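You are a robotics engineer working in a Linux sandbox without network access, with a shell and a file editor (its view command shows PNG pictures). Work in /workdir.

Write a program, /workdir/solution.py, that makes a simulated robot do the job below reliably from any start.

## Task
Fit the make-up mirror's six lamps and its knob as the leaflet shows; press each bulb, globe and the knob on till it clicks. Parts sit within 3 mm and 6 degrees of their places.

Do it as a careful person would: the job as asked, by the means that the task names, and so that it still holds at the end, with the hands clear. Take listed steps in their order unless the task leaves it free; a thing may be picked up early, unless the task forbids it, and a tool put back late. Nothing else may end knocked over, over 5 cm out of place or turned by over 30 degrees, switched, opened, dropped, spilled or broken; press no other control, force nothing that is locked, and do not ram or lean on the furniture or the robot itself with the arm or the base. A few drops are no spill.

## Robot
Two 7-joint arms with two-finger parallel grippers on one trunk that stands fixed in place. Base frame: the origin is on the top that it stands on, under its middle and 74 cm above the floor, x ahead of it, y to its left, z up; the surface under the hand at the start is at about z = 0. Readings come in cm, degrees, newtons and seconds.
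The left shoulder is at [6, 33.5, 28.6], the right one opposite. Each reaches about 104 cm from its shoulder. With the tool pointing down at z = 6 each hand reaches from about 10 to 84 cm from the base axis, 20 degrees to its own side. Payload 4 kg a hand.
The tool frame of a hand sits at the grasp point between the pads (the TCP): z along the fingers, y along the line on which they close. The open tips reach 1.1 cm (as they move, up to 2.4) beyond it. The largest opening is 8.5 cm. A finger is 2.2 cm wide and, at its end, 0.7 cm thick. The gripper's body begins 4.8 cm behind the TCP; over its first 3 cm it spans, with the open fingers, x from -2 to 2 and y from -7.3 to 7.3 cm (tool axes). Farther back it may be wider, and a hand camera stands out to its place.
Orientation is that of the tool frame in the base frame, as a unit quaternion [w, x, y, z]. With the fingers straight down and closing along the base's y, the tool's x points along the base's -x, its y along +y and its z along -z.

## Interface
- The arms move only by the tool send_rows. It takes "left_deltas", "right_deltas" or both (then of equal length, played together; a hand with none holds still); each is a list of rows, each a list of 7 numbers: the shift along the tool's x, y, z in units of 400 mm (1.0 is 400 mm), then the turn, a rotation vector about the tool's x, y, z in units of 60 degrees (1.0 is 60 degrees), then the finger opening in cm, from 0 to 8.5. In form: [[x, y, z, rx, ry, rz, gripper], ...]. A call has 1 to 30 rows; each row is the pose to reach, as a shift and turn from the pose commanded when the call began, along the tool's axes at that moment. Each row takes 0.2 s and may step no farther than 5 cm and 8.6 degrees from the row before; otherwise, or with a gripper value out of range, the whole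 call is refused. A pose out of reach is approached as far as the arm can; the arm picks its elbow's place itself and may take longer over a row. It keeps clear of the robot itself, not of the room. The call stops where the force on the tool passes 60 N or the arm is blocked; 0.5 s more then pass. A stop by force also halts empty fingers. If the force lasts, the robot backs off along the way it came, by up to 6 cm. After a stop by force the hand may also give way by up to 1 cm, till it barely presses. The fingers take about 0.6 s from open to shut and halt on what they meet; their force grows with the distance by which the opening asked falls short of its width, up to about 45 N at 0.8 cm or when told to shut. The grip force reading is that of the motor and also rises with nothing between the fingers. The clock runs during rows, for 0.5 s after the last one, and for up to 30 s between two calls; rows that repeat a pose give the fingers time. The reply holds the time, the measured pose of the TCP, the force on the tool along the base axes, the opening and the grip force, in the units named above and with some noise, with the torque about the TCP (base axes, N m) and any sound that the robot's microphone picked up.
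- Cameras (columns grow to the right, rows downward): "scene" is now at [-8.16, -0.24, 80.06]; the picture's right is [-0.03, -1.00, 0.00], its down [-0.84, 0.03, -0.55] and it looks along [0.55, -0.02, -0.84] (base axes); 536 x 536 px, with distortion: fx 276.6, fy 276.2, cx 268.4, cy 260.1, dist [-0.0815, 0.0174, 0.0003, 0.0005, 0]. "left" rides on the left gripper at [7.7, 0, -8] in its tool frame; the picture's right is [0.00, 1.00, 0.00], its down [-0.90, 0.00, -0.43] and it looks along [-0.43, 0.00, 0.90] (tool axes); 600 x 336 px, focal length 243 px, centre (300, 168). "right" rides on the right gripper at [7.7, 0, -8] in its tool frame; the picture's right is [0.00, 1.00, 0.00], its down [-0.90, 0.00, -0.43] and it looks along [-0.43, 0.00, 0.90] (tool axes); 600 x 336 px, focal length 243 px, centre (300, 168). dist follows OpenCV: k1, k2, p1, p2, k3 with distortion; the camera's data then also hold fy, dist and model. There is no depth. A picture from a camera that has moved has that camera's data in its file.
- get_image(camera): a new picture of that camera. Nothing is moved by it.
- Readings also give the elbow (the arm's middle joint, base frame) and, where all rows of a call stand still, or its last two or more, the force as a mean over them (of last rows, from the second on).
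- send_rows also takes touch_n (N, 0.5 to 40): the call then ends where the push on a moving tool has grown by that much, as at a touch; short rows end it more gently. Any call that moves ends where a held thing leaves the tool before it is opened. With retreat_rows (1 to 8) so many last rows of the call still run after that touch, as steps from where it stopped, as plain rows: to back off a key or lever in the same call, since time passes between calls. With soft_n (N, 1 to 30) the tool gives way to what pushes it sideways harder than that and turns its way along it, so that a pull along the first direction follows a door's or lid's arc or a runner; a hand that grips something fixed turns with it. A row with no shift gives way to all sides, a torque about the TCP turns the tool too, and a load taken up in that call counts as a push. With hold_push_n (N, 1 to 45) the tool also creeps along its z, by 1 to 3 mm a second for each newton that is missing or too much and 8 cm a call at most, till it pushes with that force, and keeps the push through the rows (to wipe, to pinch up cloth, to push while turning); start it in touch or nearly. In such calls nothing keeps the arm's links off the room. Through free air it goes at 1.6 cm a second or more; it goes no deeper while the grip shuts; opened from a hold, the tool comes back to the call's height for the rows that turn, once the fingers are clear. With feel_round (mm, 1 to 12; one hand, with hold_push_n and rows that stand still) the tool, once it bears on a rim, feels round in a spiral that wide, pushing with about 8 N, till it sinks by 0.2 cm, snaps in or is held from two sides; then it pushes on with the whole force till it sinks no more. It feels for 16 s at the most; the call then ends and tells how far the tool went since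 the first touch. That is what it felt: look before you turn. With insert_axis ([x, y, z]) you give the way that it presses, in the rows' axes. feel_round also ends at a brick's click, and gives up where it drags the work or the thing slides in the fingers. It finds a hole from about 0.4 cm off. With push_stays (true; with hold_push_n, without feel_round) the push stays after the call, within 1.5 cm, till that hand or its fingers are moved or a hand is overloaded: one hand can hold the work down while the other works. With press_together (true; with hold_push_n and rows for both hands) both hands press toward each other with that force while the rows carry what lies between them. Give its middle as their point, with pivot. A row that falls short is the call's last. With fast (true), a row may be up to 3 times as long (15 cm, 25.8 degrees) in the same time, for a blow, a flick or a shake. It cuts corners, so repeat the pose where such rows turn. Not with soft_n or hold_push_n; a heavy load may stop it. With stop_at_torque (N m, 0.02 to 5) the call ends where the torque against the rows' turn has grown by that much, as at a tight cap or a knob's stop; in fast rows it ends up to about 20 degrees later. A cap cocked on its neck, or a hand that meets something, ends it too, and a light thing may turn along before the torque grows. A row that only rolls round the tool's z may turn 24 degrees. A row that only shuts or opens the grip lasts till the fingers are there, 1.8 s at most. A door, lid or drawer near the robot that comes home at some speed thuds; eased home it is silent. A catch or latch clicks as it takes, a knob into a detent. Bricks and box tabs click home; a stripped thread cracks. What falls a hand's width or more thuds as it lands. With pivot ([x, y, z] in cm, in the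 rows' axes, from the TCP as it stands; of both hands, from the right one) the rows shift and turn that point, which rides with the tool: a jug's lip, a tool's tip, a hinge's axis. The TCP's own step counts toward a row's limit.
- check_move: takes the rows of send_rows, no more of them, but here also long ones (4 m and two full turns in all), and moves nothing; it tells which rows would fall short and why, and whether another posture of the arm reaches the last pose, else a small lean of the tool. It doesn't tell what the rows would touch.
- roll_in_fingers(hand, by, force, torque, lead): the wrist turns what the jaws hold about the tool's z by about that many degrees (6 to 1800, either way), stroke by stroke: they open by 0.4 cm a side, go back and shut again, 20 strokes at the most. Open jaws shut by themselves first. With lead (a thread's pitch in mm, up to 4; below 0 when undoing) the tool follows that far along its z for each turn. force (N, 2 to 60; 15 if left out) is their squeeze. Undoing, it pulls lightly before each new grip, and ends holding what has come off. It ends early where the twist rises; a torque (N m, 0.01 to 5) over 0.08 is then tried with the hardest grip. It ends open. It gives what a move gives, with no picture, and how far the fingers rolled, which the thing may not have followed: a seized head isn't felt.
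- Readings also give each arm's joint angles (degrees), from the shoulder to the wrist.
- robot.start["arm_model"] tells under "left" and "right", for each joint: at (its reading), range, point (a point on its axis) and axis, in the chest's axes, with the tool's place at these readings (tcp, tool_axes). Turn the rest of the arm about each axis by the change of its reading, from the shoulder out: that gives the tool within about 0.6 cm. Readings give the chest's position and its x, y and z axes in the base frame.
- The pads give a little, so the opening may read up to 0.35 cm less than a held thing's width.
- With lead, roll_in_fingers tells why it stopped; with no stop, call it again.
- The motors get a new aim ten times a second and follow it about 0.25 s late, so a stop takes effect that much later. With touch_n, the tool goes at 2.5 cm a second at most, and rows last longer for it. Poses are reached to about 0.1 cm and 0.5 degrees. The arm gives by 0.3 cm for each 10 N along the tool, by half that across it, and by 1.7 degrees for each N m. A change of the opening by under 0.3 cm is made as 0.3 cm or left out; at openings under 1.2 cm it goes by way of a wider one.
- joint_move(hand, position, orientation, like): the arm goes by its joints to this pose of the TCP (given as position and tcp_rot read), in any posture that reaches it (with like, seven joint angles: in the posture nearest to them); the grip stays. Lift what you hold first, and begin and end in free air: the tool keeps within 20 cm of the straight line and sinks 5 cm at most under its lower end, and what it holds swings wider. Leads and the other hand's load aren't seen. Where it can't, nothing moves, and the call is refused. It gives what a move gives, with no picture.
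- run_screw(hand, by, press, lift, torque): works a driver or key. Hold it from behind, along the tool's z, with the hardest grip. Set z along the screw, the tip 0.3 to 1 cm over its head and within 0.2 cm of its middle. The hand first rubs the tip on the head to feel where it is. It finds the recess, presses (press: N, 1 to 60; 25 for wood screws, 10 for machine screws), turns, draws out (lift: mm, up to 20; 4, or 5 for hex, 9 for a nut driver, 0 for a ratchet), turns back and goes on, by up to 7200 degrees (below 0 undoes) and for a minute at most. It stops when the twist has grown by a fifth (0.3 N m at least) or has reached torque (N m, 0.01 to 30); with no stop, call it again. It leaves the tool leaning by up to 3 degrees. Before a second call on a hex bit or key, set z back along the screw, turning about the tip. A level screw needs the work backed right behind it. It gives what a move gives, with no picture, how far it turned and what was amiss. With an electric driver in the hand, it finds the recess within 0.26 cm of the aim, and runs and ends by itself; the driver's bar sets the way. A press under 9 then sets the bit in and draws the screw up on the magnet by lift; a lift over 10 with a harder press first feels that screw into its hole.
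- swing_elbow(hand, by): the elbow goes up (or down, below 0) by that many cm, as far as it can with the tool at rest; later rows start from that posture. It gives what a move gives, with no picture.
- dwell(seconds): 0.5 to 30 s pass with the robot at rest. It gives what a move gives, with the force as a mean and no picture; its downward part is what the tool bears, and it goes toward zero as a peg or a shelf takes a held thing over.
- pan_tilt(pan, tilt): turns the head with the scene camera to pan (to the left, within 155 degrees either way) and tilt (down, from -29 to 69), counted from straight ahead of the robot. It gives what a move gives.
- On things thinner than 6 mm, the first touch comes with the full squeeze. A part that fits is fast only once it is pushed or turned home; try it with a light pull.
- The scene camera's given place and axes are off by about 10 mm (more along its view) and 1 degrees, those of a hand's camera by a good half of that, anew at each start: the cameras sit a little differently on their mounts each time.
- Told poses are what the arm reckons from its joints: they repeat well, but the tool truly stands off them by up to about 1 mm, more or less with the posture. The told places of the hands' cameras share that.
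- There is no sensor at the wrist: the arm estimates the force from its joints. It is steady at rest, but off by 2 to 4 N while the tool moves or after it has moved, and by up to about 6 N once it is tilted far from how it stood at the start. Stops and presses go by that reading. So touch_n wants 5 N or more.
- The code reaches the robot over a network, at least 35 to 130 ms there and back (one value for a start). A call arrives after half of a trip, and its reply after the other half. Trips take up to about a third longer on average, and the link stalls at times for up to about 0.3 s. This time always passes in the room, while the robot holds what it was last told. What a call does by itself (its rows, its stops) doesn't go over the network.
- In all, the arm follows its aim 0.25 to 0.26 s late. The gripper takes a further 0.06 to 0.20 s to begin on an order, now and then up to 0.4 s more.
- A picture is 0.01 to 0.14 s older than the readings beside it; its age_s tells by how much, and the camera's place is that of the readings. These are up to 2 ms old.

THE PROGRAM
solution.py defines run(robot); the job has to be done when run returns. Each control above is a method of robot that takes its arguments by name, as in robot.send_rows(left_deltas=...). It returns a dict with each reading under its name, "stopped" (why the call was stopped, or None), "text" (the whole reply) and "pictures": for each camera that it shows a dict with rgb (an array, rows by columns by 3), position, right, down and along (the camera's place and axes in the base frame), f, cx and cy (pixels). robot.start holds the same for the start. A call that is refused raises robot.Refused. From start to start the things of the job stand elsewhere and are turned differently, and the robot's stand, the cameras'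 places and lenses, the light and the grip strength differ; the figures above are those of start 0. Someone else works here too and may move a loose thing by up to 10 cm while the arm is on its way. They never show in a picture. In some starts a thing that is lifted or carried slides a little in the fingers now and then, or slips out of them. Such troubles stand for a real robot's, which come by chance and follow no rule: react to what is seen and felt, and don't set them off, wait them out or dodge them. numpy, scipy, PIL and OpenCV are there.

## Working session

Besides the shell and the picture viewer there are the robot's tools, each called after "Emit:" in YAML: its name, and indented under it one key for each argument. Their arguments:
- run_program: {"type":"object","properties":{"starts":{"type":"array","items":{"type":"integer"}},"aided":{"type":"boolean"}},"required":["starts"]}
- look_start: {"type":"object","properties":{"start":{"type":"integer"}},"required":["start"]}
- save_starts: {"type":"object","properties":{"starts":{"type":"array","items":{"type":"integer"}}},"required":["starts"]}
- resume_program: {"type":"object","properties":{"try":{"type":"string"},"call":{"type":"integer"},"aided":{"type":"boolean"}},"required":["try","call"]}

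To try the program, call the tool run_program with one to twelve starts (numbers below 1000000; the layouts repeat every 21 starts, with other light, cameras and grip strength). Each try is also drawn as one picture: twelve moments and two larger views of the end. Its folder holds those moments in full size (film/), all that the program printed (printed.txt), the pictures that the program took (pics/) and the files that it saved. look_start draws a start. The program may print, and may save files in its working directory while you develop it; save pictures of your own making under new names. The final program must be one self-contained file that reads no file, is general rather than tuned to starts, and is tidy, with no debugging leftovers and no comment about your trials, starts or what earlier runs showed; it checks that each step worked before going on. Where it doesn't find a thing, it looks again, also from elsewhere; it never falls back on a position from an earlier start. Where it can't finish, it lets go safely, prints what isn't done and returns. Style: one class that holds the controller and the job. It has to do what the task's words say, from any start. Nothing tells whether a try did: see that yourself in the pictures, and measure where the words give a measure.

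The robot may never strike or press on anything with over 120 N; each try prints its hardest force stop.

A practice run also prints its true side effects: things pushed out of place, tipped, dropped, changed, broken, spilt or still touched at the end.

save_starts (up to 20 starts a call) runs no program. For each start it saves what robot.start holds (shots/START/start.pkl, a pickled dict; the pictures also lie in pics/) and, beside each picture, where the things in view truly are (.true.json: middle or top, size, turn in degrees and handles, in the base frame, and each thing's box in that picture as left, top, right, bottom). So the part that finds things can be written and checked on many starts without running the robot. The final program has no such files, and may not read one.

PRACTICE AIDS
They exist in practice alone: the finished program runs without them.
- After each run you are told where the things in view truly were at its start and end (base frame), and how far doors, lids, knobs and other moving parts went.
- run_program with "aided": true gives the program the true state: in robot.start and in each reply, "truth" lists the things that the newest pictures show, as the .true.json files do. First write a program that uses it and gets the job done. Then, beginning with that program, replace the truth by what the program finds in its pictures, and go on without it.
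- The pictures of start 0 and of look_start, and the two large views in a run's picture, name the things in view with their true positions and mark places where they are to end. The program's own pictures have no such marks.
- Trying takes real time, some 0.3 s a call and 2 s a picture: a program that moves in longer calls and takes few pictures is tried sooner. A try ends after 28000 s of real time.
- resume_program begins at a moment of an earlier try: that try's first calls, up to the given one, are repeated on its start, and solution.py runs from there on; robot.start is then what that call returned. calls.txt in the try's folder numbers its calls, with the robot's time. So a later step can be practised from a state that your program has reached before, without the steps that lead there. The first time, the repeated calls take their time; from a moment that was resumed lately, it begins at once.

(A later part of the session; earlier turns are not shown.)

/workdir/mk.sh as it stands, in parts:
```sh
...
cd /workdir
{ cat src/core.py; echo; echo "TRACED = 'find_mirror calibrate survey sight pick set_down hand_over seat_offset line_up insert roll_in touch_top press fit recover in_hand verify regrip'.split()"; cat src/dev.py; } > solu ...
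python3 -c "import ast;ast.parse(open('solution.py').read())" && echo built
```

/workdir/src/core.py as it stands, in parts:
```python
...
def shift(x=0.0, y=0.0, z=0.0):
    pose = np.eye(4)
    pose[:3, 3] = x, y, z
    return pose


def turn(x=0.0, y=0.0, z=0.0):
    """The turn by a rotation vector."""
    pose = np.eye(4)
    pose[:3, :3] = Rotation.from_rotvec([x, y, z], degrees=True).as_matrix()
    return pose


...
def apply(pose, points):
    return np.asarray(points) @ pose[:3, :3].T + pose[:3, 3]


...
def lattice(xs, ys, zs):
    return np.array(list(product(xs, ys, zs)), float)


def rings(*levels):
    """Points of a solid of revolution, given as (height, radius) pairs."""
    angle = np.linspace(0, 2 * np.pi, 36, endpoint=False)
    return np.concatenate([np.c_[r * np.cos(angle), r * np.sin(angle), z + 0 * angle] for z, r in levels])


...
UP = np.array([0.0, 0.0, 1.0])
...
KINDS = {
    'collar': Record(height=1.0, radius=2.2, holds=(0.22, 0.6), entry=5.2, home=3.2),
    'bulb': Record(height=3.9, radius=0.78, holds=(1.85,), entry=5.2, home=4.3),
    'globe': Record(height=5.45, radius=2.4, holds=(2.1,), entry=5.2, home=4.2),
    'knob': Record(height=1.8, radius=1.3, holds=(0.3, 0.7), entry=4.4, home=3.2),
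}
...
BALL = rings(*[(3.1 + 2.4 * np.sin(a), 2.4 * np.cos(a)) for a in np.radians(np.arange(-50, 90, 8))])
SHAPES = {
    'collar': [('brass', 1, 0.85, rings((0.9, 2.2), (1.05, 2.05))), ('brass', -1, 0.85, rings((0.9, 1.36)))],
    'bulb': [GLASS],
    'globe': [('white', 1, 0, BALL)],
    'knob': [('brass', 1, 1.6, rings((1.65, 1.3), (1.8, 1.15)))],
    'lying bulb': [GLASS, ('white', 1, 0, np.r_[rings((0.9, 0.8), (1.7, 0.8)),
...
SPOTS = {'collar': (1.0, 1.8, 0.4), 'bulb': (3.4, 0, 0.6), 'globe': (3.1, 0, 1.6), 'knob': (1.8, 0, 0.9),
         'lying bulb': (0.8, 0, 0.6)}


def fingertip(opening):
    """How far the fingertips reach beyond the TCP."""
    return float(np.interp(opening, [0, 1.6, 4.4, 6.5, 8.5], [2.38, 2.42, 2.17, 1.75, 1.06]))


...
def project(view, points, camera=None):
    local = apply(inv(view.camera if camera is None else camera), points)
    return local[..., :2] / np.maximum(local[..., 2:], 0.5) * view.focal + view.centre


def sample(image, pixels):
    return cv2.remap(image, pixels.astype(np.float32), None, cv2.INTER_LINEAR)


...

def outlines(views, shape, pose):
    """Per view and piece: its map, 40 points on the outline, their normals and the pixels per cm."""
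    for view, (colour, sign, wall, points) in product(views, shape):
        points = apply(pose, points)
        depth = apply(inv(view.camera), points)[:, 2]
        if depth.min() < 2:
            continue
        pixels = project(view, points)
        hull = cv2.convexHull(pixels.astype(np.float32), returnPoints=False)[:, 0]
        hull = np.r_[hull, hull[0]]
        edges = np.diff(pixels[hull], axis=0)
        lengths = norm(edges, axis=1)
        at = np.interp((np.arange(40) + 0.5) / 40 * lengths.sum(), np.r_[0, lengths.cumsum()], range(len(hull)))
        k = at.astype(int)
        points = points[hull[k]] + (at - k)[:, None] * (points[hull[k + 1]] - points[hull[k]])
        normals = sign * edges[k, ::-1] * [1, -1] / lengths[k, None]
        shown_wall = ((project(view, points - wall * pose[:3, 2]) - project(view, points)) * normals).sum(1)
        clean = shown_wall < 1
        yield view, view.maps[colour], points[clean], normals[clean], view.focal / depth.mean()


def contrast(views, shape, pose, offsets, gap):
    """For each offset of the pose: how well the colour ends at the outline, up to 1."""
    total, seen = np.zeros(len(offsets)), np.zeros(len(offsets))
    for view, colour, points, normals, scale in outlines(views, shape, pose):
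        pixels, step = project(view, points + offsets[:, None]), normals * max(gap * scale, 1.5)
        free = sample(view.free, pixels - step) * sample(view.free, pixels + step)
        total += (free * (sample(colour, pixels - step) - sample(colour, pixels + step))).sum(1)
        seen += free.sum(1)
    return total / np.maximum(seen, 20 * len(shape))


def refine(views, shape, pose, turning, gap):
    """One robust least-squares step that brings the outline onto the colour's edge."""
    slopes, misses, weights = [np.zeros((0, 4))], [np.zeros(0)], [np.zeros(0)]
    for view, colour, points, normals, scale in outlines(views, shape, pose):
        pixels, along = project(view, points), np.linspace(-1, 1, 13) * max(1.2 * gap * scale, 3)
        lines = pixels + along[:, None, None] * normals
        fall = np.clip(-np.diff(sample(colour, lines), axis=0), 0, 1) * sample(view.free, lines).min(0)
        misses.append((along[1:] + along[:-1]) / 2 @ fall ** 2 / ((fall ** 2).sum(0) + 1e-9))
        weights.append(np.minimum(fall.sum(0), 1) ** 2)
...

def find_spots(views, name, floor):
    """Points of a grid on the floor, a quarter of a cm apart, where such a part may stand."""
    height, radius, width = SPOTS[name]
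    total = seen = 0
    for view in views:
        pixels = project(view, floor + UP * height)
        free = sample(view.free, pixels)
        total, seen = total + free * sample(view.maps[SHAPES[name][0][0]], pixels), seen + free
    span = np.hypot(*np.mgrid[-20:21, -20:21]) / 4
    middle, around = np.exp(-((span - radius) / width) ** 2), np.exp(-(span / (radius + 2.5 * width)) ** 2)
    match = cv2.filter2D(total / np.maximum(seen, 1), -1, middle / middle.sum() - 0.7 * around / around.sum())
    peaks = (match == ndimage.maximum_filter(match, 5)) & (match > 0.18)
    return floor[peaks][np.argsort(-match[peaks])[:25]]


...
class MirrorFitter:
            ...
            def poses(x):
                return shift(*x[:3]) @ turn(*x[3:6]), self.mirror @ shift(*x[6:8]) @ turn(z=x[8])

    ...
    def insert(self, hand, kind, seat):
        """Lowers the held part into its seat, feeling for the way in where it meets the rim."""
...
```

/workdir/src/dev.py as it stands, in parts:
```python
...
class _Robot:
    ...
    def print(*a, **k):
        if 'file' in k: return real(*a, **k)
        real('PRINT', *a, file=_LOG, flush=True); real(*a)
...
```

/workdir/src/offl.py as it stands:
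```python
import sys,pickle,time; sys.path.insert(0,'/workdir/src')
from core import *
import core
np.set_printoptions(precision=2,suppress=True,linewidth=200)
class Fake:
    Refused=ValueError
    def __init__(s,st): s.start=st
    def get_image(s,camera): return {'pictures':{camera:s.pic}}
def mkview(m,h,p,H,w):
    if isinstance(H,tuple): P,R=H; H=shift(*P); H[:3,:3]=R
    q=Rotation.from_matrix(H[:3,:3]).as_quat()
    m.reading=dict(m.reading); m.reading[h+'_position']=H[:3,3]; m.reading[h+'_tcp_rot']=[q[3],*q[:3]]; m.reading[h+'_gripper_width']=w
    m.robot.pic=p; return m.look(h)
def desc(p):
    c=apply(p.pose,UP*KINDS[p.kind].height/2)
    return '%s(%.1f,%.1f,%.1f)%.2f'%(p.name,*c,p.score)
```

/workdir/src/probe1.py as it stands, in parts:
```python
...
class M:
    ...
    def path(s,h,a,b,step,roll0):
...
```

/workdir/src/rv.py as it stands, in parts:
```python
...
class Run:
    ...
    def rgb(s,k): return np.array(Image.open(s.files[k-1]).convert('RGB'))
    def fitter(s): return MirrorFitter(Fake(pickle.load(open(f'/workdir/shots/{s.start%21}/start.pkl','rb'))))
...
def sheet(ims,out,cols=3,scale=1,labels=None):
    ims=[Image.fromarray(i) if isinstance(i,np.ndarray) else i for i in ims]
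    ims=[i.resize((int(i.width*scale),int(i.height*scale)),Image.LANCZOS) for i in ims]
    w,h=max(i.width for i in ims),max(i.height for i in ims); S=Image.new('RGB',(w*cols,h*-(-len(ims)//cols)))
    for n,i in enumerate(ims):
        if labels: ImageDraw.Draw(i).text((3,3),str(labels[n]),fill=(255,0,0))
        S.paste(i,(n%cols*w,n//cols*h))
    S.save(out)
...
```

Emit:
run_program:
  starts: [2,6,8,11]
  aided: true

```text
start 2: the program ran to its end; ended at 361 s after 281 calls; force stops 0; side effects: none; picture: runs/017_start2/film.png
truly, at the start (base frame, cm): lamp collar middle [36.5, -37.5, 1.0], turned 90.0 degrees; lamp collar middle [44.0, -37.5, 1.0], turned 90.0 degrees; lamp collar middle [51.5, -37.5, 1.0], turned 90.0 degrees; lamp collar middle [36.5, 25.5, 1.0], turned 90.0 degrees; lamp collar middle [44.0, 25.5, 1.0], turned 90.0 degrees; lamp collar middle [51.5, 25.5, 1.0], turned 90.0 degrees; plug-in bulb middle [36.5, -31.3, 2.6], turned 180.0 degrees; opal globe middle [36.5, -44.9, 3.2], turned 90.0 degrees; plug-in bulb middle [44.0, -31.3, 2.6], turned 180.0 degrees; opal globe middle [44.0, -44.9, 3.2], turned 90.0 degrees; plug-in bulb middle [51.5, -31.3, 2.6], turned 180.0 degrees; opal globe middle [51.5, -44.9, 3.2], turned 90.0 degrees; plug-in bulb middle [36.5, 19.3, 2.6], turned 180.0 degrees; opal globe middle [39.7, 34.6, 3.2], turned 74.0 degrees; plug-in bulb middle [55.1, 20.5, 1.3], turned 10.0 degrees; opal globe middle [53.8, 41.3, 2.7], turned -89.0 degrees
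truly, at the end (base frame, cm): lamp collar middle [37.8, -26.2, 1.1], turned 98.0 degrees; lamp collar middle [54.8, -26.8, 1.2], turned 85.0 degrees; lamp collar middle [47.4, 13.0, 2.2], turned 8.0 degrees; lamp collar middle [54.1, 14.7, 1.1], turned -87.0 degrees; lamp collar middle [43.4, 14.2, 1.1], turned 92.0 degrees; plug-in bulb middle [42.4, -29.1, 1.3], turned 82.0 degrees; opal globe middle [40.4, -32.8, 3.1], turned -45.0 degrees; plug-in bulb middle [50.0, -25.0, 0.8], turned -99.0 degrees; opal globe middle [45.2, -35.0, 4.2], turned 91.0 degrees; plug-in bulb middle [44.4, -25.0, 2.0], turned -178.0 degrees; opal globe middle [48.8, -30.3, 2.9], turned 129.0 degrees; plug-in bulb middle [42.1, 18.3, 1.3], turned 180.0 degrees; opal globe middle [43.0, 22.7, 3.2], turned 73.0 degrees; plug-in bulb middle [55.1, 20.5, 1.3], turned 10.0 degrees; opal globe middle [43.9, 5.2, 5.5], turned 17.0 degrees; plug-in bulb middle [59.3, 30.9, 1.3], turned -8.0 degrees
t 361.3 calls 281 clicks 0

start 6: the program ran to its end; ended at 370 s after 273 calls; force stops 0; side effects: none; picture: runs/017_start6/film.png
truly, at the start (base frame, cm): lamp collar middle [36.5, -37.5, 1.0], turned 90.0 degrees; lamp collar middle [44.0, -37.5, 1.0], turned 90.0 degrees; lamp collar middle [51.5, -37.5, 1.0], turned 90.0 degrees; lamp collar middle [36.5, 25.5, 1.0], turned 90.0 degrees; lamp collar middle [44.0, 25.5, 1.0], turned 90.0 degrees; lamp collar middle [54.5, 34.4, 1.0], turned 56.0 degrees; plug-in bulb middle [36.5, -31.3, 2.6], turned 180.0 degrees; opal globe middle [36.5, -44.9, 3.2], turned 90.0 degrees; plug-in bulb middle [44.0, -31.3, 2.6], turned 180.0 degrees; opal globe middle [44.0, -44.9, 3.2], turned 90.0 degrees; plug-in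 bulb middle [51.5, -31.3, 2.6], turned 180.0 degrees; opal globe middle [51.5, -44.9, 3.2], turned 90.0 degrees; plug-in bulb middle [36.5, 19.3, 2.6], turned 180.0 degrees; opal globe middle [36.5, 32.9, 3.2], turned 90.0 degrees; plug-in bulb middle [63.7, 20.0, 0.8], turned 12.0 degrees; opal globe middle [44.0, 32.9, 3.2], turned 90.0 degrees
truly, at the end (base frame, cm): lamp collar middle [50.9, -21.9, 4.3], turned 89.0 degrees; lamp collar middle [53.4, -22.9, 3.7], turned 95.0 degrees; lamp collar middle [52.3, -34.7, 1.0], turned 91.0 degrees; lamp collar middle [36.5, 14.2, 1.1], turned 102.0 degrees; lamp collar middle [41.3, 14.3, 1.1], turned 91.0 degrees; lamp collar middle [55.2, 34.4, 1.0], turned 55.0 degrees; plug-in bulb middle [33.4, -31.2, 1.6], turned 168.0 degrees; opal globe middle [45.5, -23.8, 5.9], turned 90.0 degrees; plug-in bulb middle [45.3, -25.6, 0.8], turned -47.0 degrees; opal globe middle [49.4, -37.6, 2.9], turned -175.0 degrees; plug-in bulb middle [59.0, -26.1, 0.8], turned -136.0 degrees; opal globe middle [58.1, -39.9, 3.1], turned 28.0 degrees; plug-in bulb middle [43.0, 8.0, 4.0], turned 162.0 degrees; opal globe middle [47.2, 14.6, 2.8], turned 133.0 degrees; plug-in bulb middle [63.7, 20.0, 0.8], turned 12.0 degrees; opal globe middle [54.4, 14.8, 3.2], turned 136.0 degrees
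t 369.6 calls 273 clicks 0

start 8: the program ran to its end; ended at 378 s after 275 calls; force stops 0; side effects: none; picture: runs/017_start8/film.png
truly, at the start (base frame, cm): lamp collar middle [36.5, -37.5, 1.0], turned 90.0 degrees; lamp collar middle [44.0, -37.5, 1.0], turned 90.0 degrees; lamp collar middle [51.5, -37.5, 1.0], turned 90.0 degrees; lamp collar middle [35.2, 24.0, 1.0], turned 14.0 degrees; lamp collar middle [36.6, 33.1, 1.0], turned -178.0 degrees; lamp collar middle [51.5, 25.5, 1.0], turned 90.0 degrees; plug-in bulb middle [36.5, -31.3, 2.6], turned 180.0 degrees; opal globe middle [36.5, -44.9, 3.2], turned 90.0 degrees; plug-in bulb middle [44.0, -31.3, 2.6], turned 180.0 degrees; opal globe middle [44.0, -44.9, 3.2], turned 90.0 degrees; plug-in bulb middle [51.5, -31.3, 2.6], turned 180.0 degrees; opal globe middle [51.5, -44.9, 3.2], turned 90.0 degrees; plug-in bulb middle [36.5, 19.3, 2.6], turned 180.0 degrees; opal globe middle [54.4, 41.2, 2.7], turned 93.0 degrees; plug-in bulb middle [40.7, 20.4, 1.3], turned -80.0 degrees; opal globe middle [44.6, 41.2, 2.7], turned 11.0 degrees
truly, at the end (base frame, cm): lamp collar middle [37.5, -25.5, 2.0], turned 121.0 degrees; lamp collar middle [47.1, -33.3, 1.0], turned 89.0 degrees; lamp collar middle [48.7, -29.4, 1.4], turned 119.0 degrees; lamp collar middle [35.0, 23.5, 1.0], turned 19.0 degrees; lamp collar middle [37.9, 22.4, 1.6], turned -173.0 degrees; lamp collar middle [50.1, 24.0, 1.0], turned 90.0 degrees; plug-in bulb middle [44.2, -26.0, 0.8], turned -148.0 degrees; opal globe middle [41.0, -39.1, 3.2], turned 86.0 degrees; plug-in bulb middle [48.3, -29.8, 2.0], turned -20.0 degrees; opal globe middle [33.6, -37.6, 2.9], turned -73.0 degrees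; plug-in bulb middle [50.3, -25.0, 0.8], turned 69.0 degrees; opal globe middle [54.6, -31.7, 3.1], turned 124.0 degrees; plug-in bulb middle [44.3, 13.4, 0.8], turned 63.0 degrees; opal globe middle [41.2, 54.8, 2.3], turned -94.0 degrees; plug-in bulb middle [40.7, 20.4, 1.3], turned -80.0 degrees; opal globe middle [33.7, 27.3, 3.0], turned -103.0 degrees
t 378.0 calls 275 clicks 0

start 11: the program ran to its end; ended at 347 s after 264 calls; force stops 0; side effects: none; picture: runs/017_start11/film.png
truly, at the start (base frame, cm): lamp collar middle [38.0, -27.9, 1.0], turned 89.0 degrees; lamp collar middle [45.5, -28.0, 1.0], turned 89.0 degrees; lamp collar middle [53.0, -28.1, 1.0], turned 89.0 degrees; lamp collar middle [43.5, 36.2, 1.0], turned 118.0 degrees; lamp collar middle [58.8, 37.7, 1.0], turned -30.0 degrees; lamp collar middle [51.5, 35.5, 1.0], turned 90.0 degrees; plug-in bulb middle [38.1, -21.7, 2.6], turned 179.0 degrees; opal globe middle [37.9, -35.3, 3.2], turned 89.0 degrees; plug-in bulb middle [45.6, -21.8, 2.6], turned 179.0 degrees; opal globe middle [45.4, -35.4, 3.2], turned 89.0 degrees; plug-in bulb middle [53.1, -21.9, 2.6], turned 179.0 degrees; opal globe middle [52.9, -35.5, 3.2], turned 89.0 degrees; plug-in bulb middle [27.8, 32.6, 0.8], turned 149.0 degrees; opal globe middle [36.5, 42.9, 3.2], turned 90.0 degrees; plug-in bulb middle [45.9, 30.8, 1.3], turned 4.0 degrees; opal globe middle [44.0, 42.9, 3.2], turned 90.0 degrees
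truly, at the end (base frame, cm): lamp collar middle [41.4, -21.0, 1.0], turned 79.0 degrees; lamp collar middle [44.6, -25.4, 1.0], turned 94.0 degrees; lamp collar middle [48.6, -23.1, 1.0], turned 88.0 degrees; lamp collar middle [53.5, 22.6, 3.3], turned 139.0 degrees; lamp collar middle [48.2, 28.0, 1.3], turned -25.0 degrees; lamp collar middle [54.2, 24.8, 1.2], turned 90.0 degrees; plug-in bulb middle [38.7, -5.5, 4.0], turned 171.0 degrees; opal globe middle [40.6, -34.0, 2.9], turned 105.0 degrees; plug-in bulb middle [36.5, -13.4, 4.0], turned 78.0 degrees; opal globe middle [39.5, -29.1, 3.0], turned 136.0 degrees; plug-in bulb middle [49.6, -10.3, 4.0], turned 147.0 degrees; opal globe middle [55.2, -16.6, 2.9], turned 80.0 degrees; plug-in bulb middle [27.8, 32.6, 0.8], turned 149.0 degrees; opal globe middle [36.6, 37.2, 3.2], turned 91.0 degrees; plug-in bulb middle [45.6, 31.1, 1.3], turned -161.0 degrees; opal globe middle [43.5, 24.5, 2.9], turned 119.0 degrees
t 347.1 calls 264 clicks 0
```

```bash
cd /workdir && python3 - <<'EOF'
import sys; sys.path.insert(0,'src')
from rv import *
ims=[];lab=[]
for s in (2,6,8,11):
    r=Run('017_start%d'%s); 
    for h in ('right','left'):
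        ks=[k for k,e in r.D.items() if e['hand']==h and not e['stack']]
        ims.append(r.rgb(ks[2])[:230,110:460]); lab.append('%d %d'%(s,ks[2]))
        if h=='left' and s in (2,6): pass
    print(s,[(t['name'].split()[-1][0],t['centre'],t['tilt']) for t in {tuple(t['centre']):t for k,e in r.D.items() if not e['stack'] for t in e['truth'] if t['name'].split()[-1] in KINDS and t['tilt']>3}.values()])
sheet(ims,'v/s.png',3,1.8,lab)
EOF
```

```text
2 [('c', [47.4, 13.0, 2.2], 66), ('c', [54.1, 14.7, 1.1], 160), ('c', [43.4, 14.2, 1.1], 16), ('b', [42.1, 18.3, 1.3], 91), ('b', [55.1, 20.5, 1.3], 91), ('g', [43.9, 5.2, 5.5], 73), ('c', [37.8, -26.2, 1.1], 16), ('c', [54.8, -26.8, 1.2], 19), ('b', [42.4, -29.1, 1.3], 91), ('g', [40.4, -32.8, 3.1], 136), ('b', [50.0, -25.0, 0.8], 91), ('b', [44.4, -25.0, 2.0], 8), ('g', [48.8, -30.3, 2.9], 90)]
6 [('c', [36.5, 14.2, 1.1], 16), ('c', [41.3, 14.3, 1.1], 17), ('b', [43.0, 8.0, 4.0], 91), ('g', [47.2, 14.6, 2.8], 84), ('b', [63.7, 20.0, 0.8], 91), ('g', [54.4, 14.8, 3.2], 75), ('c', [50.9, -21.9, 4.3], 18), ('b', [33.4, -31.2, 1.6], 76), ('b', [45.3, -25.6, 0.8], 91), ('g', [49.4, -37.6, 2.9], 90), ('b', [59.0, -26.1, 0.8], 91), ('g', [58.1, -39.9, 3.1], 136)]
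8 [('c', [37.9, 22.4, 1.6], 17), ('b', [44.3, 13.4, 0.8], 91), ('g', [41.2, 54.8, 2.3], 70), ('b', [40.7, 20.4, 1.3], 91), ('g', [33.7, 27.3, 3.0], 114), ('c', [37.5, -25.5, 2.0], 52), ('c', [48.7, -29.4, 1.4], 169), ('b', [44.2, -26.0, 0.8], 91), ('b', [48.3, -29.8, 2.0], 123), ('g', [33.6, -37.6, 2.9], 90), ('b', [50.3, -25.0, 0.8], 91), ('g', [54.6, -31.7, 3.1], 136)]
11 [('c', [53.5, 22.6, 3.3], 50), ('c', [48.2, 28.0, 1.3], 9), ('c', [54.2, 24.8, 1.2], 19), ('b', [27.8, 32.6, 0.8], 91), ('b', [45.6, 31.1, 1.3], 91), ('g', [43.5, 24.5, 2.9], 97), ('b', [38.7, -5.5, 4.0], 91), ('g', [40.6, -34.0, 2.9], 113), ('b', [36.5, -13.4, 4.0], 91), ('g', [39.5, -29.1, 3.0], 114), ('b', [49.6, -10.3, 4.0], 91), ('g', [55.2, -16.6, 2.9], 51)]
```

View /workdir/v/s.png

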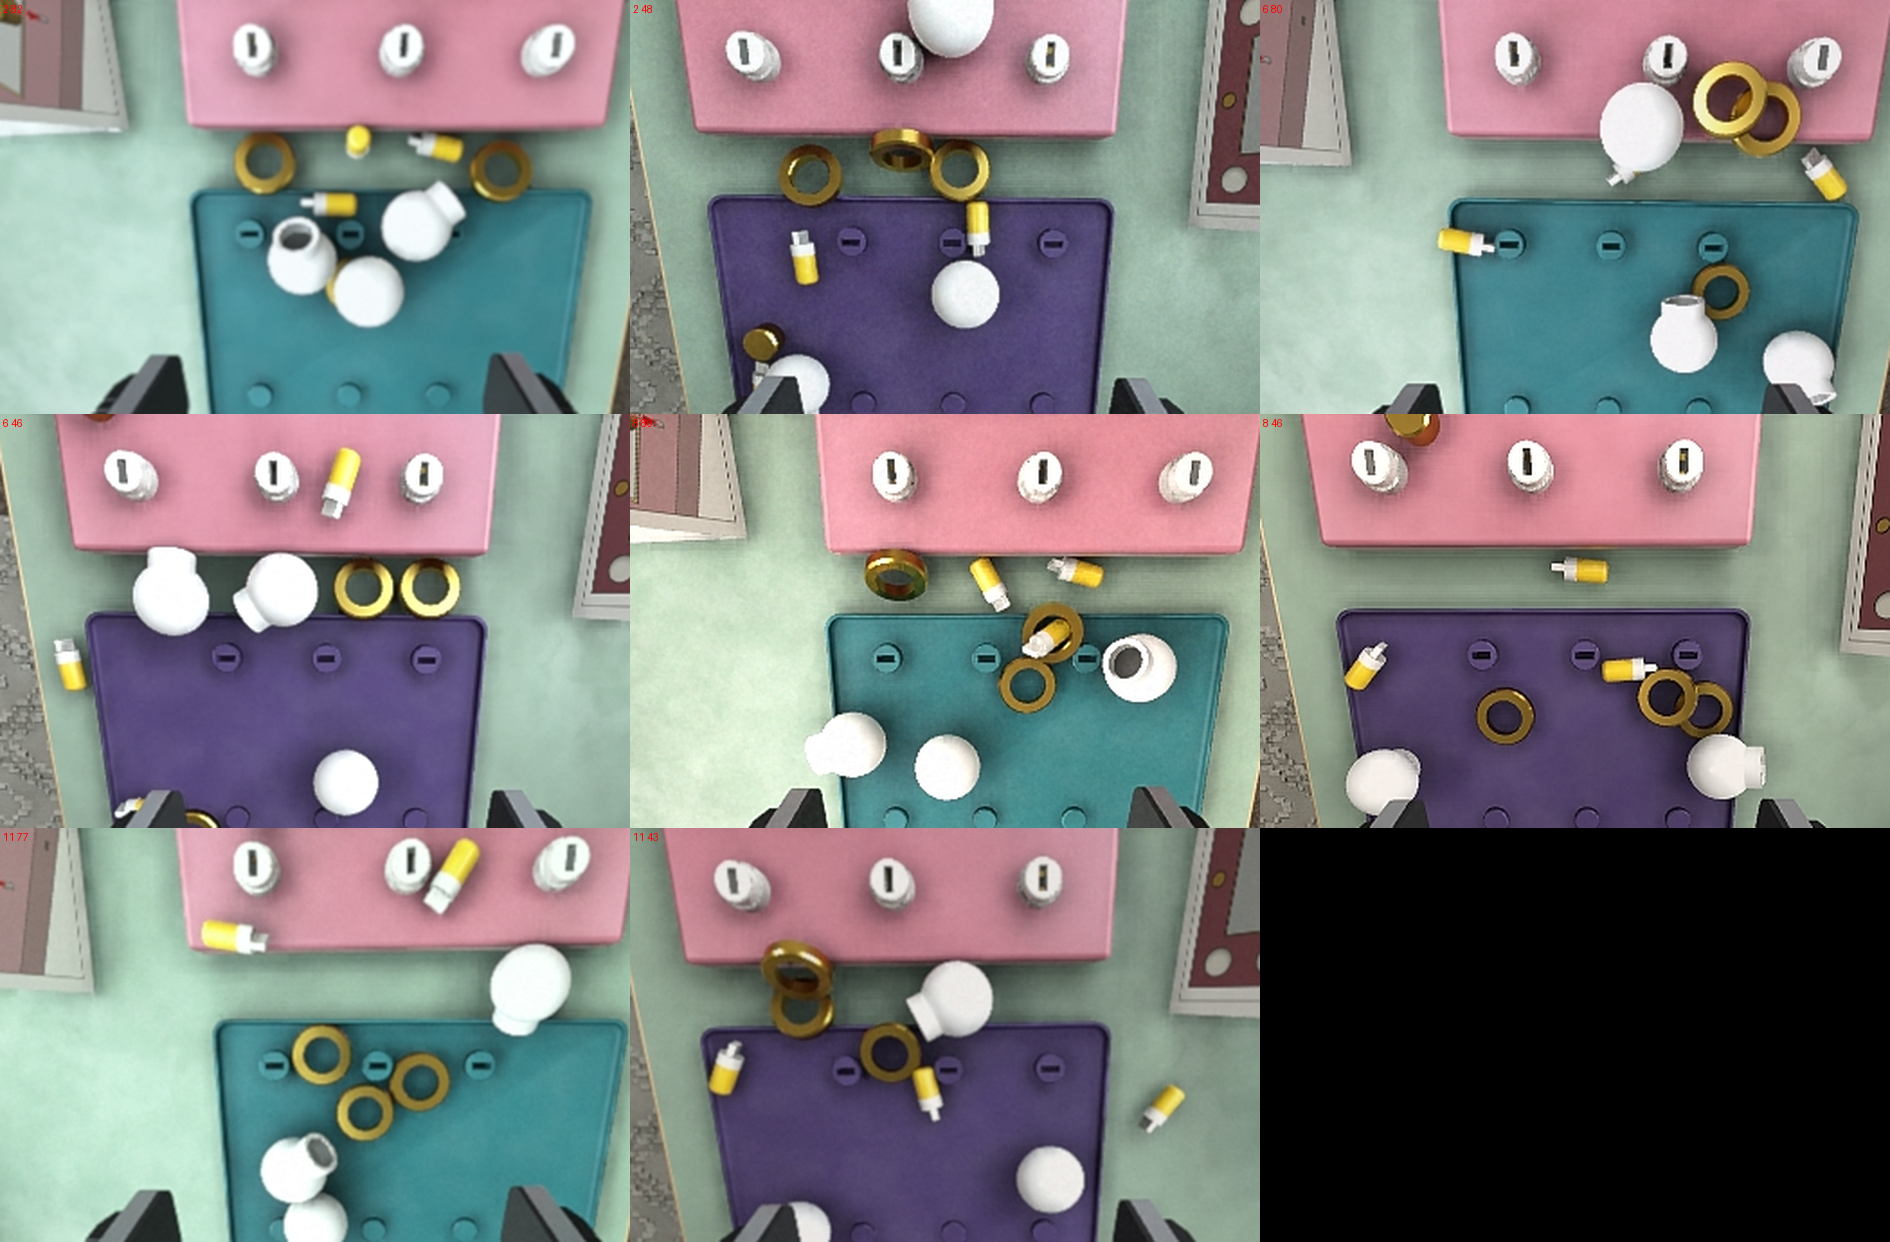

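```bash
cd /workdir && cp src/core.py src/core_v1.py && python3 - <<'EOF'
s=open('src/core.py').read()
def rep(a,b,new):
    global s
    i=s.index(a); j=s.index(b,i); s=s[:i]+new+s[j:]
rep("def outlines(views","def find_spots",'''def outlines(views, shape, pose):
    """Per view and piece: its map, points on the outline, their normals and the pixels per cm."""
    for view in views:
        depth, drawn = apply(inv(view.camera), pose[:3, 3])[2], []
        if depth < 4:
            continue
        for colour, sign, wall, points in shape:
            points = apply(pose, points)
            pixels = project(view, points)
            hull = cv2.convexHull(pixels.astype(np.float32), returnPoints=False)[:, 0]
            hull = np.r_[hull, hull[0]]
            edges = np.diff(pixels[hull], axis=0)
            lengths = norm(edges, axis=1) + 1e-9
            at = np.interp(np.linspace(0.01, 0.99, 40) * lengths.sum(), np.r_[0, lengths.cumsum()], range(len(hull)))
            k = at.astype(int)
            points = points[hull[k]] + (at - k)[:, None] * (points[hull[k + 1]] - points[hull[k]])
            outward = edges[:, ::-1] * [1, -1] / lengths[:, None]
            drawn.append(Record(colour=colour, sign=sign, wall=wall, points=points, normals=sign * outward[k],
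                                sides=outward, reach=(outward * pixels[hull[:-1]]).sum(1)))
        for piece in drawn:
            pixels = project(view, piece.points)
            shown = ((project(view, piece.points - piece.wall * pose[:3, 2]) - pixels) * piece.normals).sum(1) < 1
            for other in drawn:
                if other is not piece and (other.colour, other.sign) == (piece.colour, piece.sign):
                    shown &= ((pixels + piece.normals) @ other.sides.T > other.reach).any(1)
            if shown.any():
                yield view, view.maps[piece.colour], piece.points[shown], piece.normals[shown], view.focal / depth


def contrast(views, shape, pose, offsets=np.zeros((1, 3)), gap=0.25):
    """For each offset of the pose: how well the colour ends at the outline, up to 1."""
    total, seen = np.zeros(len(offsets)), np.zeros(len(offsets))
    for view, colour, points, normals, scale in outlines(views, shape, pose):
        pixels, step = project(view, points + offsets[:, None]), normals * max(gap * scale, 1.5)
        free = sample(view.free, pixels - step) * sample(view.free, pixels + step)
        total += (free * (sample(colour, pixels - step) - sample(colour, pixels + step))).sum(1)
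        seen += free.sum(1)
    return total / np.maximum(seen, 18 * min(len(views), 2))


def refine(views, shape, pose, moves, gap=0.25, steps=4):
    """Brings the outline onto the colour's edge by robust least squares, using only these moves."""
    for _ in range(steps):
        middle = apply(pose, shape[0][3].mean(0))
        slopes, misses, weights = [np.zeros((0, len(moves) + 1))], [np.zeros(0)], [np.zeros(0)]
        for view, colour, points, normals, scale in outlines(views, shape, pose):
            pixels, along = project(view, points), np.linspace(-1, 1, 13) * max(1.2 * gap * scale, 3)
            lines = pixels + along[:, None, None] * normals
            fall = np.clip(-np.diff(sample(colour, lines), axis=0), 0, 1) * sample(view.free, lines).min(0)
            misses.append((along[1:] + along[:-1]) / 2 @ fall ** 2 / ((fall ** 2).sum(0) + 1e-9))
            weights.append(np.minimum(fall.sum(0), 1) ** 2)
            moved = points + (moves[:, None, :3] + np.cross(np.radians(moves[:, None, 3:]), points - middle)) / 100
            slopes.append(np.c_[100 * ((project(view, moved) - pixels) * normals).sum(2).T, np.ones(len(points))])
        slopes, misses, weights = map(np.concatenate, (slopes, misses, weights))
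        trust = weights
        for _ in range(4):
            step = np.linalg.solve(slopes.T * trust @ slopes + 4 * np.eye(len(moves) + 1), slopes.T * trust @ misses)
            trust = weights / (1 + ((slopes @ step - misses) / (3 * gap)) ** 2)
        step = step[:-1] @ moves
        pose = shift(*middle + step[:3]) @ turn(*step[3:]) @ shift(*-middle) @ pose
    return pose, contrast(views, shape, pose, gap=gap)[0]


def locate(views, name, poses, reach, moves, gap=0.25, lifts=(0,)):
    """The best fit that starts from one of the poses, shifted within reach, and its contrast."""
    shape, steps = SHAPES[name], np.linspace(-reach, reach, 2 * int(np.ceil(reach / gap)) + 1)
    offsets = lattice(steps, steps, lifts)
    scores = [contrast(views, shape, pose, offsets, gap) - 0.02 * norm(offsets, axis=1) / reach for pose in poses]
    which, where = np.unravel_index(np.argmax(scores), np.shape(scores))
    return refine(views, shape, shift(*offsets[where]) @ poses[which], moves, gap)


''')
s=s.replace("""def fingertip(opening):""","""# The ways in which a fit may move a thing, each as a shift and a turn.
FREE = np.diag([1.0, 1, 1, 30, 30, 30])
SLIDE, SLIDE_AND_TURN = FREE[:2], FREE[[0, 1, 5]]


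def fingertip(opening):""").replace("(0.8, 0, 0.6)}\n\n\n# The ways","(0.8, 0, 0.6)}\n# The ways")
open('src/core.py','w').write(s)
EOF
cat > /tmp/t5.py <<'EOF'
# neck size of the globe, and in-hand fits against the truth
import sys,re; sys.path.insert(0,'/workdir/src')
from rv import *
def neck(r,h): return [('white',1,0,BALL),('white',1,0,rings((0,r),(h,r)))]
r=Run('017_start6'); ks=[k for k,e in r.D.items() if e['hand']=='right' and not e['stack']]
V=[r.view(k) for k in ks]
c=np.array([49.4,-37.6,2.9]); 
for nr in (1.3,1.4,1.5,1.6):
  for z0 in (-.1,0,.1):
    SHAPES['globe']=[('white',1,0,BALL),('white',1,0,rings((z0,nr),(1.4,nr)))]
    P=[shift(*c)@turn(z=y)@turn(y=90)@shift(z=-2.73) for y in range(0,360,20)]
    p,sc=locate(V,'globe',P,.5,FREE); p,sc=refine(V,SHAPES['globe'],p,FREE); print(nr,z0,round(sc,3),round(contrast(V,SHAPES['globe'],p,gap=.1)[0],3),apply(p,UP*2.725),p[:3,2])
SHAPES['globe']=[('white',1,0,BALL),('white',1,0,rings((0,1.45),(1.4,1.45)))]
from collections import defaultdict
E=defaultdict(list)
for s in (0,1,3,4,5,6,7,8,9,10,11,12):
    r=Run('015_start%d'%s); m=r.fitter()
    for k,e in r.D.items():
        if not e['held'] or 'seat_offset' not in e['stack']: continue
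        kind,grip=e['held']; T=e['tool']; pose=T@grip; mid=apply(pose,UP*KINDS[kind].height/2)
        t=[t for t in e['truth'] if kind in t['name'] and norm(t['centre']-mid)<1.6]
        if not t: continue
        true=(t[0]['centre']-mid)@T[:3,:3]
        v=r.view(k,m); ax=np.c_[T[:3,:3].T,np.zeros((3,3))]
        offs=lattice(np.arange(-.6,.61,.2),[0],np.arange(-1.4,.5,.2))@T[:3,:3].T
        sc=contrast([v],SHAPES[kind],pose,offs,.15)-.03*norm(offs,axis=1)
        p,score=refine([v],SHAPES[kind],shift(*offs[sc.argmax()])@pose,ax,.15)
        est=(apply(p,UP*KINDS[kind].height/2)-mid)@T[:3,:3]
        E[kind].append([*true,*est,score])
        if abs(true).max()>.2 or abs(est-true).max()>.3: print(s,k,kind,'true',true,'est',est,round(score,2),t[0]['tilt'])
for k,a in E.items():
    a=np.array(a); d=a[:,3:6]-a[:,:3]; perp=d[:,0]*.8+d[:,2]*.6; print(k,len(a),'err mean',d.mean(0),'sd',d.std(0),'perp',perp.mean().round(2),perp.std().round(2),'score',a[:,6].min().round(2),a[:,6].mean().round(2))
EOF
python3 /tmp/t5.py 2>&1 | cut -c1-150 | head -90
```

```text
1.3 -0.1 0.91 0.865 [ 49.48 -37.67   3.02] [ 0.02 -1.   -0.07]
1.3 0 0.904 0.864 [ 49.47 -37.63   3.03] [ 0.02 -1.   -0.05]
1.3 0.1 0.914 0.875 [ 49.47 -37.59   3.04] [ 0.02 -1.   -0.02]
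1.4 -0.1 0.946 0.882 [ 49.46 -37.68   3.06] [ 0.05 -0.99 -0.11]
1.4 0 0.953 0.901 [ 49.45 -37.63   3.08] [ 0.05 -1.   -0.06]
1.4 0.1 0.956 0.91 [ 49.45 -37.59   3.09] [ 0.05 -1.   -0.03]
1.5 -0.1 0.96 0.89 [ 49.45 -37.69   3.08] [ 0.07 -0.99 -0.12]
1.5 0 0.966 0.916 [ 49.44 -37.64   3.11] [ 0.07 -1.   -0.06]
1.5 0.1 0.97 0.927 [ 49.44 -37.6    3.1 ] [ 0.08 -1.   -0.01]
1.6 -0.1 0.928 0.856 [ 49.44 -37.69   3.14] [ 0.08 -0.99 -0.06]
1.6 0 0.942 0.888 [ 49.44 -37.65   3.14] [ 0.08 -1.   -0.03]
1.6 0.1 0.956 0.912 [ 49.44 -37.62   3.12] [ 0.08 -1.    0.02]
0 23 collar true [ 0.16 -0.03 -0.01] est [-0.12 -0.01  0.32] 1.0 0
0 31 collar true [ 0.11 -0.03 -0.39] est [-0.19 -0.07  0.02] 0.9 0
0 51 bulb true [ 0.08 -0.04  0.02] est [-0.23 -0.06  0.4 ] 0.55 0
1 47 bulb true [-0.09 -0.01  0.12] est [-0.31  0.01  0.43] 0.4 0
1 51 bulb true [0.01 0.03 0.03] est [-0.28  0.04  0.38] 0.55 0
1 59 bulb true [ 0.07 -0.04  0.01] est [-0.17  0.05  0.31] 0.45 2
1 95 bulb true [-0.13 -0.   -0.48] est [-0.41 -0.02 -0.17] 0.37 4
3 31 collar true [0.12 0.01 0.02] est [-0.19 -0.01  0.34] 0.8 0
3 47 collar true [0.04 0.01 0.03] est [-0.14  0.03  0.36] 0.94 0
3 51 collar true [ 0.02 -0.01 -0.03] est [-0.22  0.01  0.4 ] 1.0 0
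3 63 bulb true [ 0.05 -0.03  0.05] est [-0.28  0.02  0.4 ] 0.52 0
3 184 globe true [-0.08 -0.   -0.03] est [ 0.47 -0.04 -0.93] 0.58 0
4 31 collar true [0.02 0.04 0.01] est [-0.24 -0.04  0.31] 0.88 0
4 35 collar true [0.23 0.01 0.02] est [-0.13  0.07  0.48] 0.99 0
4 39 collar true [ 0.08 -0.07  0.05] est [-0.25  0.01  0.49] 0.99 0
4 43 collar true [ 0.15 -0.06 -0.03] est [-0.18  0.03  0.51] 1.0 0
4 51 bulb true [ 0.03 -0.05 -0.06] est [ 0.78  0.01 -1.04] 0.47 2
4 59 bulb true [0.03 0.01 0.02] est [ 0.23 -0.03 -0.37] 0.47 1
5 31 collar true [0.09 0.06 0.04] est [-0.15 -0.03  0.39] 0.99 0
5 47 bulb true [-0.02  0.   -0.03] est [-0.28  0.03  0.43] 0.54 1
5 51 bulb true [ 0.07 -0.    0.1 ] est [ 0.54  0.06 -0.78] 0.57 0
5 130 bulb true [ 0.07  0.01 -0.01] est [-0.36  0.04  0.59] 0.61 1
6 23 collar true [ 0.18  0.01 -0.54] est [-0.08  0.05 -0.28] 1.0 0
6 78 bulb true [ 0.05 -0.08  0.02] est [-0.23  0.06  0.48] 0.5 0
6 79 bulb true [-0.04 -0.02 -0.13] est [-0.07  0.02  0.73] 0.59 20
6 89 bulb true [ 0.06 -0.04 -0.03] est [-0.19 -0.    0.34] 0.58 0
6 93 bulb true [ 0.06 -0.05 -0.  ] est [-0.17  0.04  0.4 ] 0.43 0
6 97 bulb true [ 0.02 -0.06 -0.01] est [ 0.76  0.14 -1.28] 0.6 0
6 161 bulb true [-0.05 -0.05  0.19] est [ 0.75  0.09 -1.05] 0.64 0
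6 193 bulb true [ 0.02 -0.    0.03] est [ 0.65  0.05 -0.99] 0.62 2
7 50 collar true [ 0.15  0.05 -0.03] est [-0.2   0.02  0.31] 0.74 0
7 54 bulb true [ 0.08 -0.06 -0.02] est [-0.38  0.05  0.51] 0.5 1
7 58 bulb true [ 0.04 -0.06  0.  ] est [-0.26  0.07  0.43] 0.5 1
7 62 bulb true [-0.   -0.08 -0.01] est [-0.3   0.07  0.45] 0.4 1
7 66 bulb true [ 0.03  0.01 -0.06] est [ 0.59 -0.07 -1.05] 0.66 2
7 86 bulb true [ 0.06 -0.01  0.07] est [-0.21 -0.02  0.57] 0.48 2
8 23 collar true [ 0.14 -0.09 -0.03] est [-0.18 -0.03  0.3 ] 1.0 0
8 27 collar true [ 0.28 -0.05 -0.09] est [-0.19  0.01  0.41] 0.97 0
8 31 collar true [ 0.23  0.1  -0.03] est [-0.   -0.    0.23] 0.72 0
8 35 collar true [ 0.22 -0.03 -0.02] est [-0.    0.08  0.22] 0.99 0
8 43 collar true [ 0.08 -0.05  0.08] est [-0.19  0.    0.42] 0.99 0
8 47 bulb true [-0.12 -0.03  0.06] est [-0.25  0.07  0.4 ] 0.56 0
8 63 bulb true [ 0.08  0.05 -0.05] est [ 0.31  0.01 -0.53] 0.64 0
9 23 collar true [ 0.02 -0.04 -0.35] est [-0.08  0.01 -0.16] 1.0 0
9 51 bulb true [0.04 0.06 0.02] est [-0.29  0.09  0.44] 0.57 0
9 63 bulb true [-0.01 -0.01 -0.01] est [-0.32  0.    0.4 ] 0.4 1
9 81 globe true [-0.01 -0.02 -1.12] est [-0.58  0.07 -0.15] 0.34 0
10 27 collar true [ 0.06  0.05 -0.26] est [-0.09  0.12 -0.02] 0.99 0
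10 31 collar true [ 0.12  0.05 -0.01] est [-0.35  0.04  0.46] 0.92 0
10 47 bulb true [ 0.1  -0.08 -0.04] est [-0.24  0.07  0.3 ] 0.5 0
10 185 globe true [-0.1   0.07 -0.33] est [-0.11  0.05 -0.22] 0.86 0
11 47 bulb true [ 0.21 -0.08 -0.02] est [-0.01 -0.04  0.31] 0.4 1
11 48 bulb true [ 0.15 -0.03 -0.11] est [-0.07  0.01  0.35] 0.51 7
11 52 bulb true [ 0.07  0.05 -0.05] est [-0.23  0.01  0.44] 0.58 0
11 60 bulb true [0.01 0.02 0.02] est [ 0.71  0.02 -1.15] 0.57 2
11 74 bulb true [-0.01  0.   -0.17] est [-0.26  0.04  0.24] 0.46 2
12 23 collar true [0.22 0.06 0.07] est [-0.08 -0.    0.2 ] 0.97 0
12 27 collar true [0.24 0.11 0.03] est [-0.05  0.01  0.16] 0.98 0
12 31 collar true [ 0.18 -0.05 -0.04] est [-0.25 -0.01  0.31] 0.98 0
12 43 collar true [0.1  0.04 0.02] est [-0.55 -0.01  0.81] 0.95 0
12 73 bulb true [-0.1  -0.13  0.21] est [ 0.04 -0.03  0.12] 0.39 0
12 77 globe true [-0.21 -0.07  0.04] est [-0.13  0.06  0.06] 0.63 0
collar 72 err mean [-0.2   0.01  0.25] sd [0.12 0.06 0.12] perp -0.01 0.05 score 0.64 0.97
bulb 61 err mean [-0.08  0.04  0.1 ] sd [0.3  0.07 0.47] perp -0.01 0.09 score 0.37 0.5
globe 58 err mean [0.   0.04 0.02] sd [0.13 0.06 0.19] perp 0.01 0.05 score 0.34 0.77
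```

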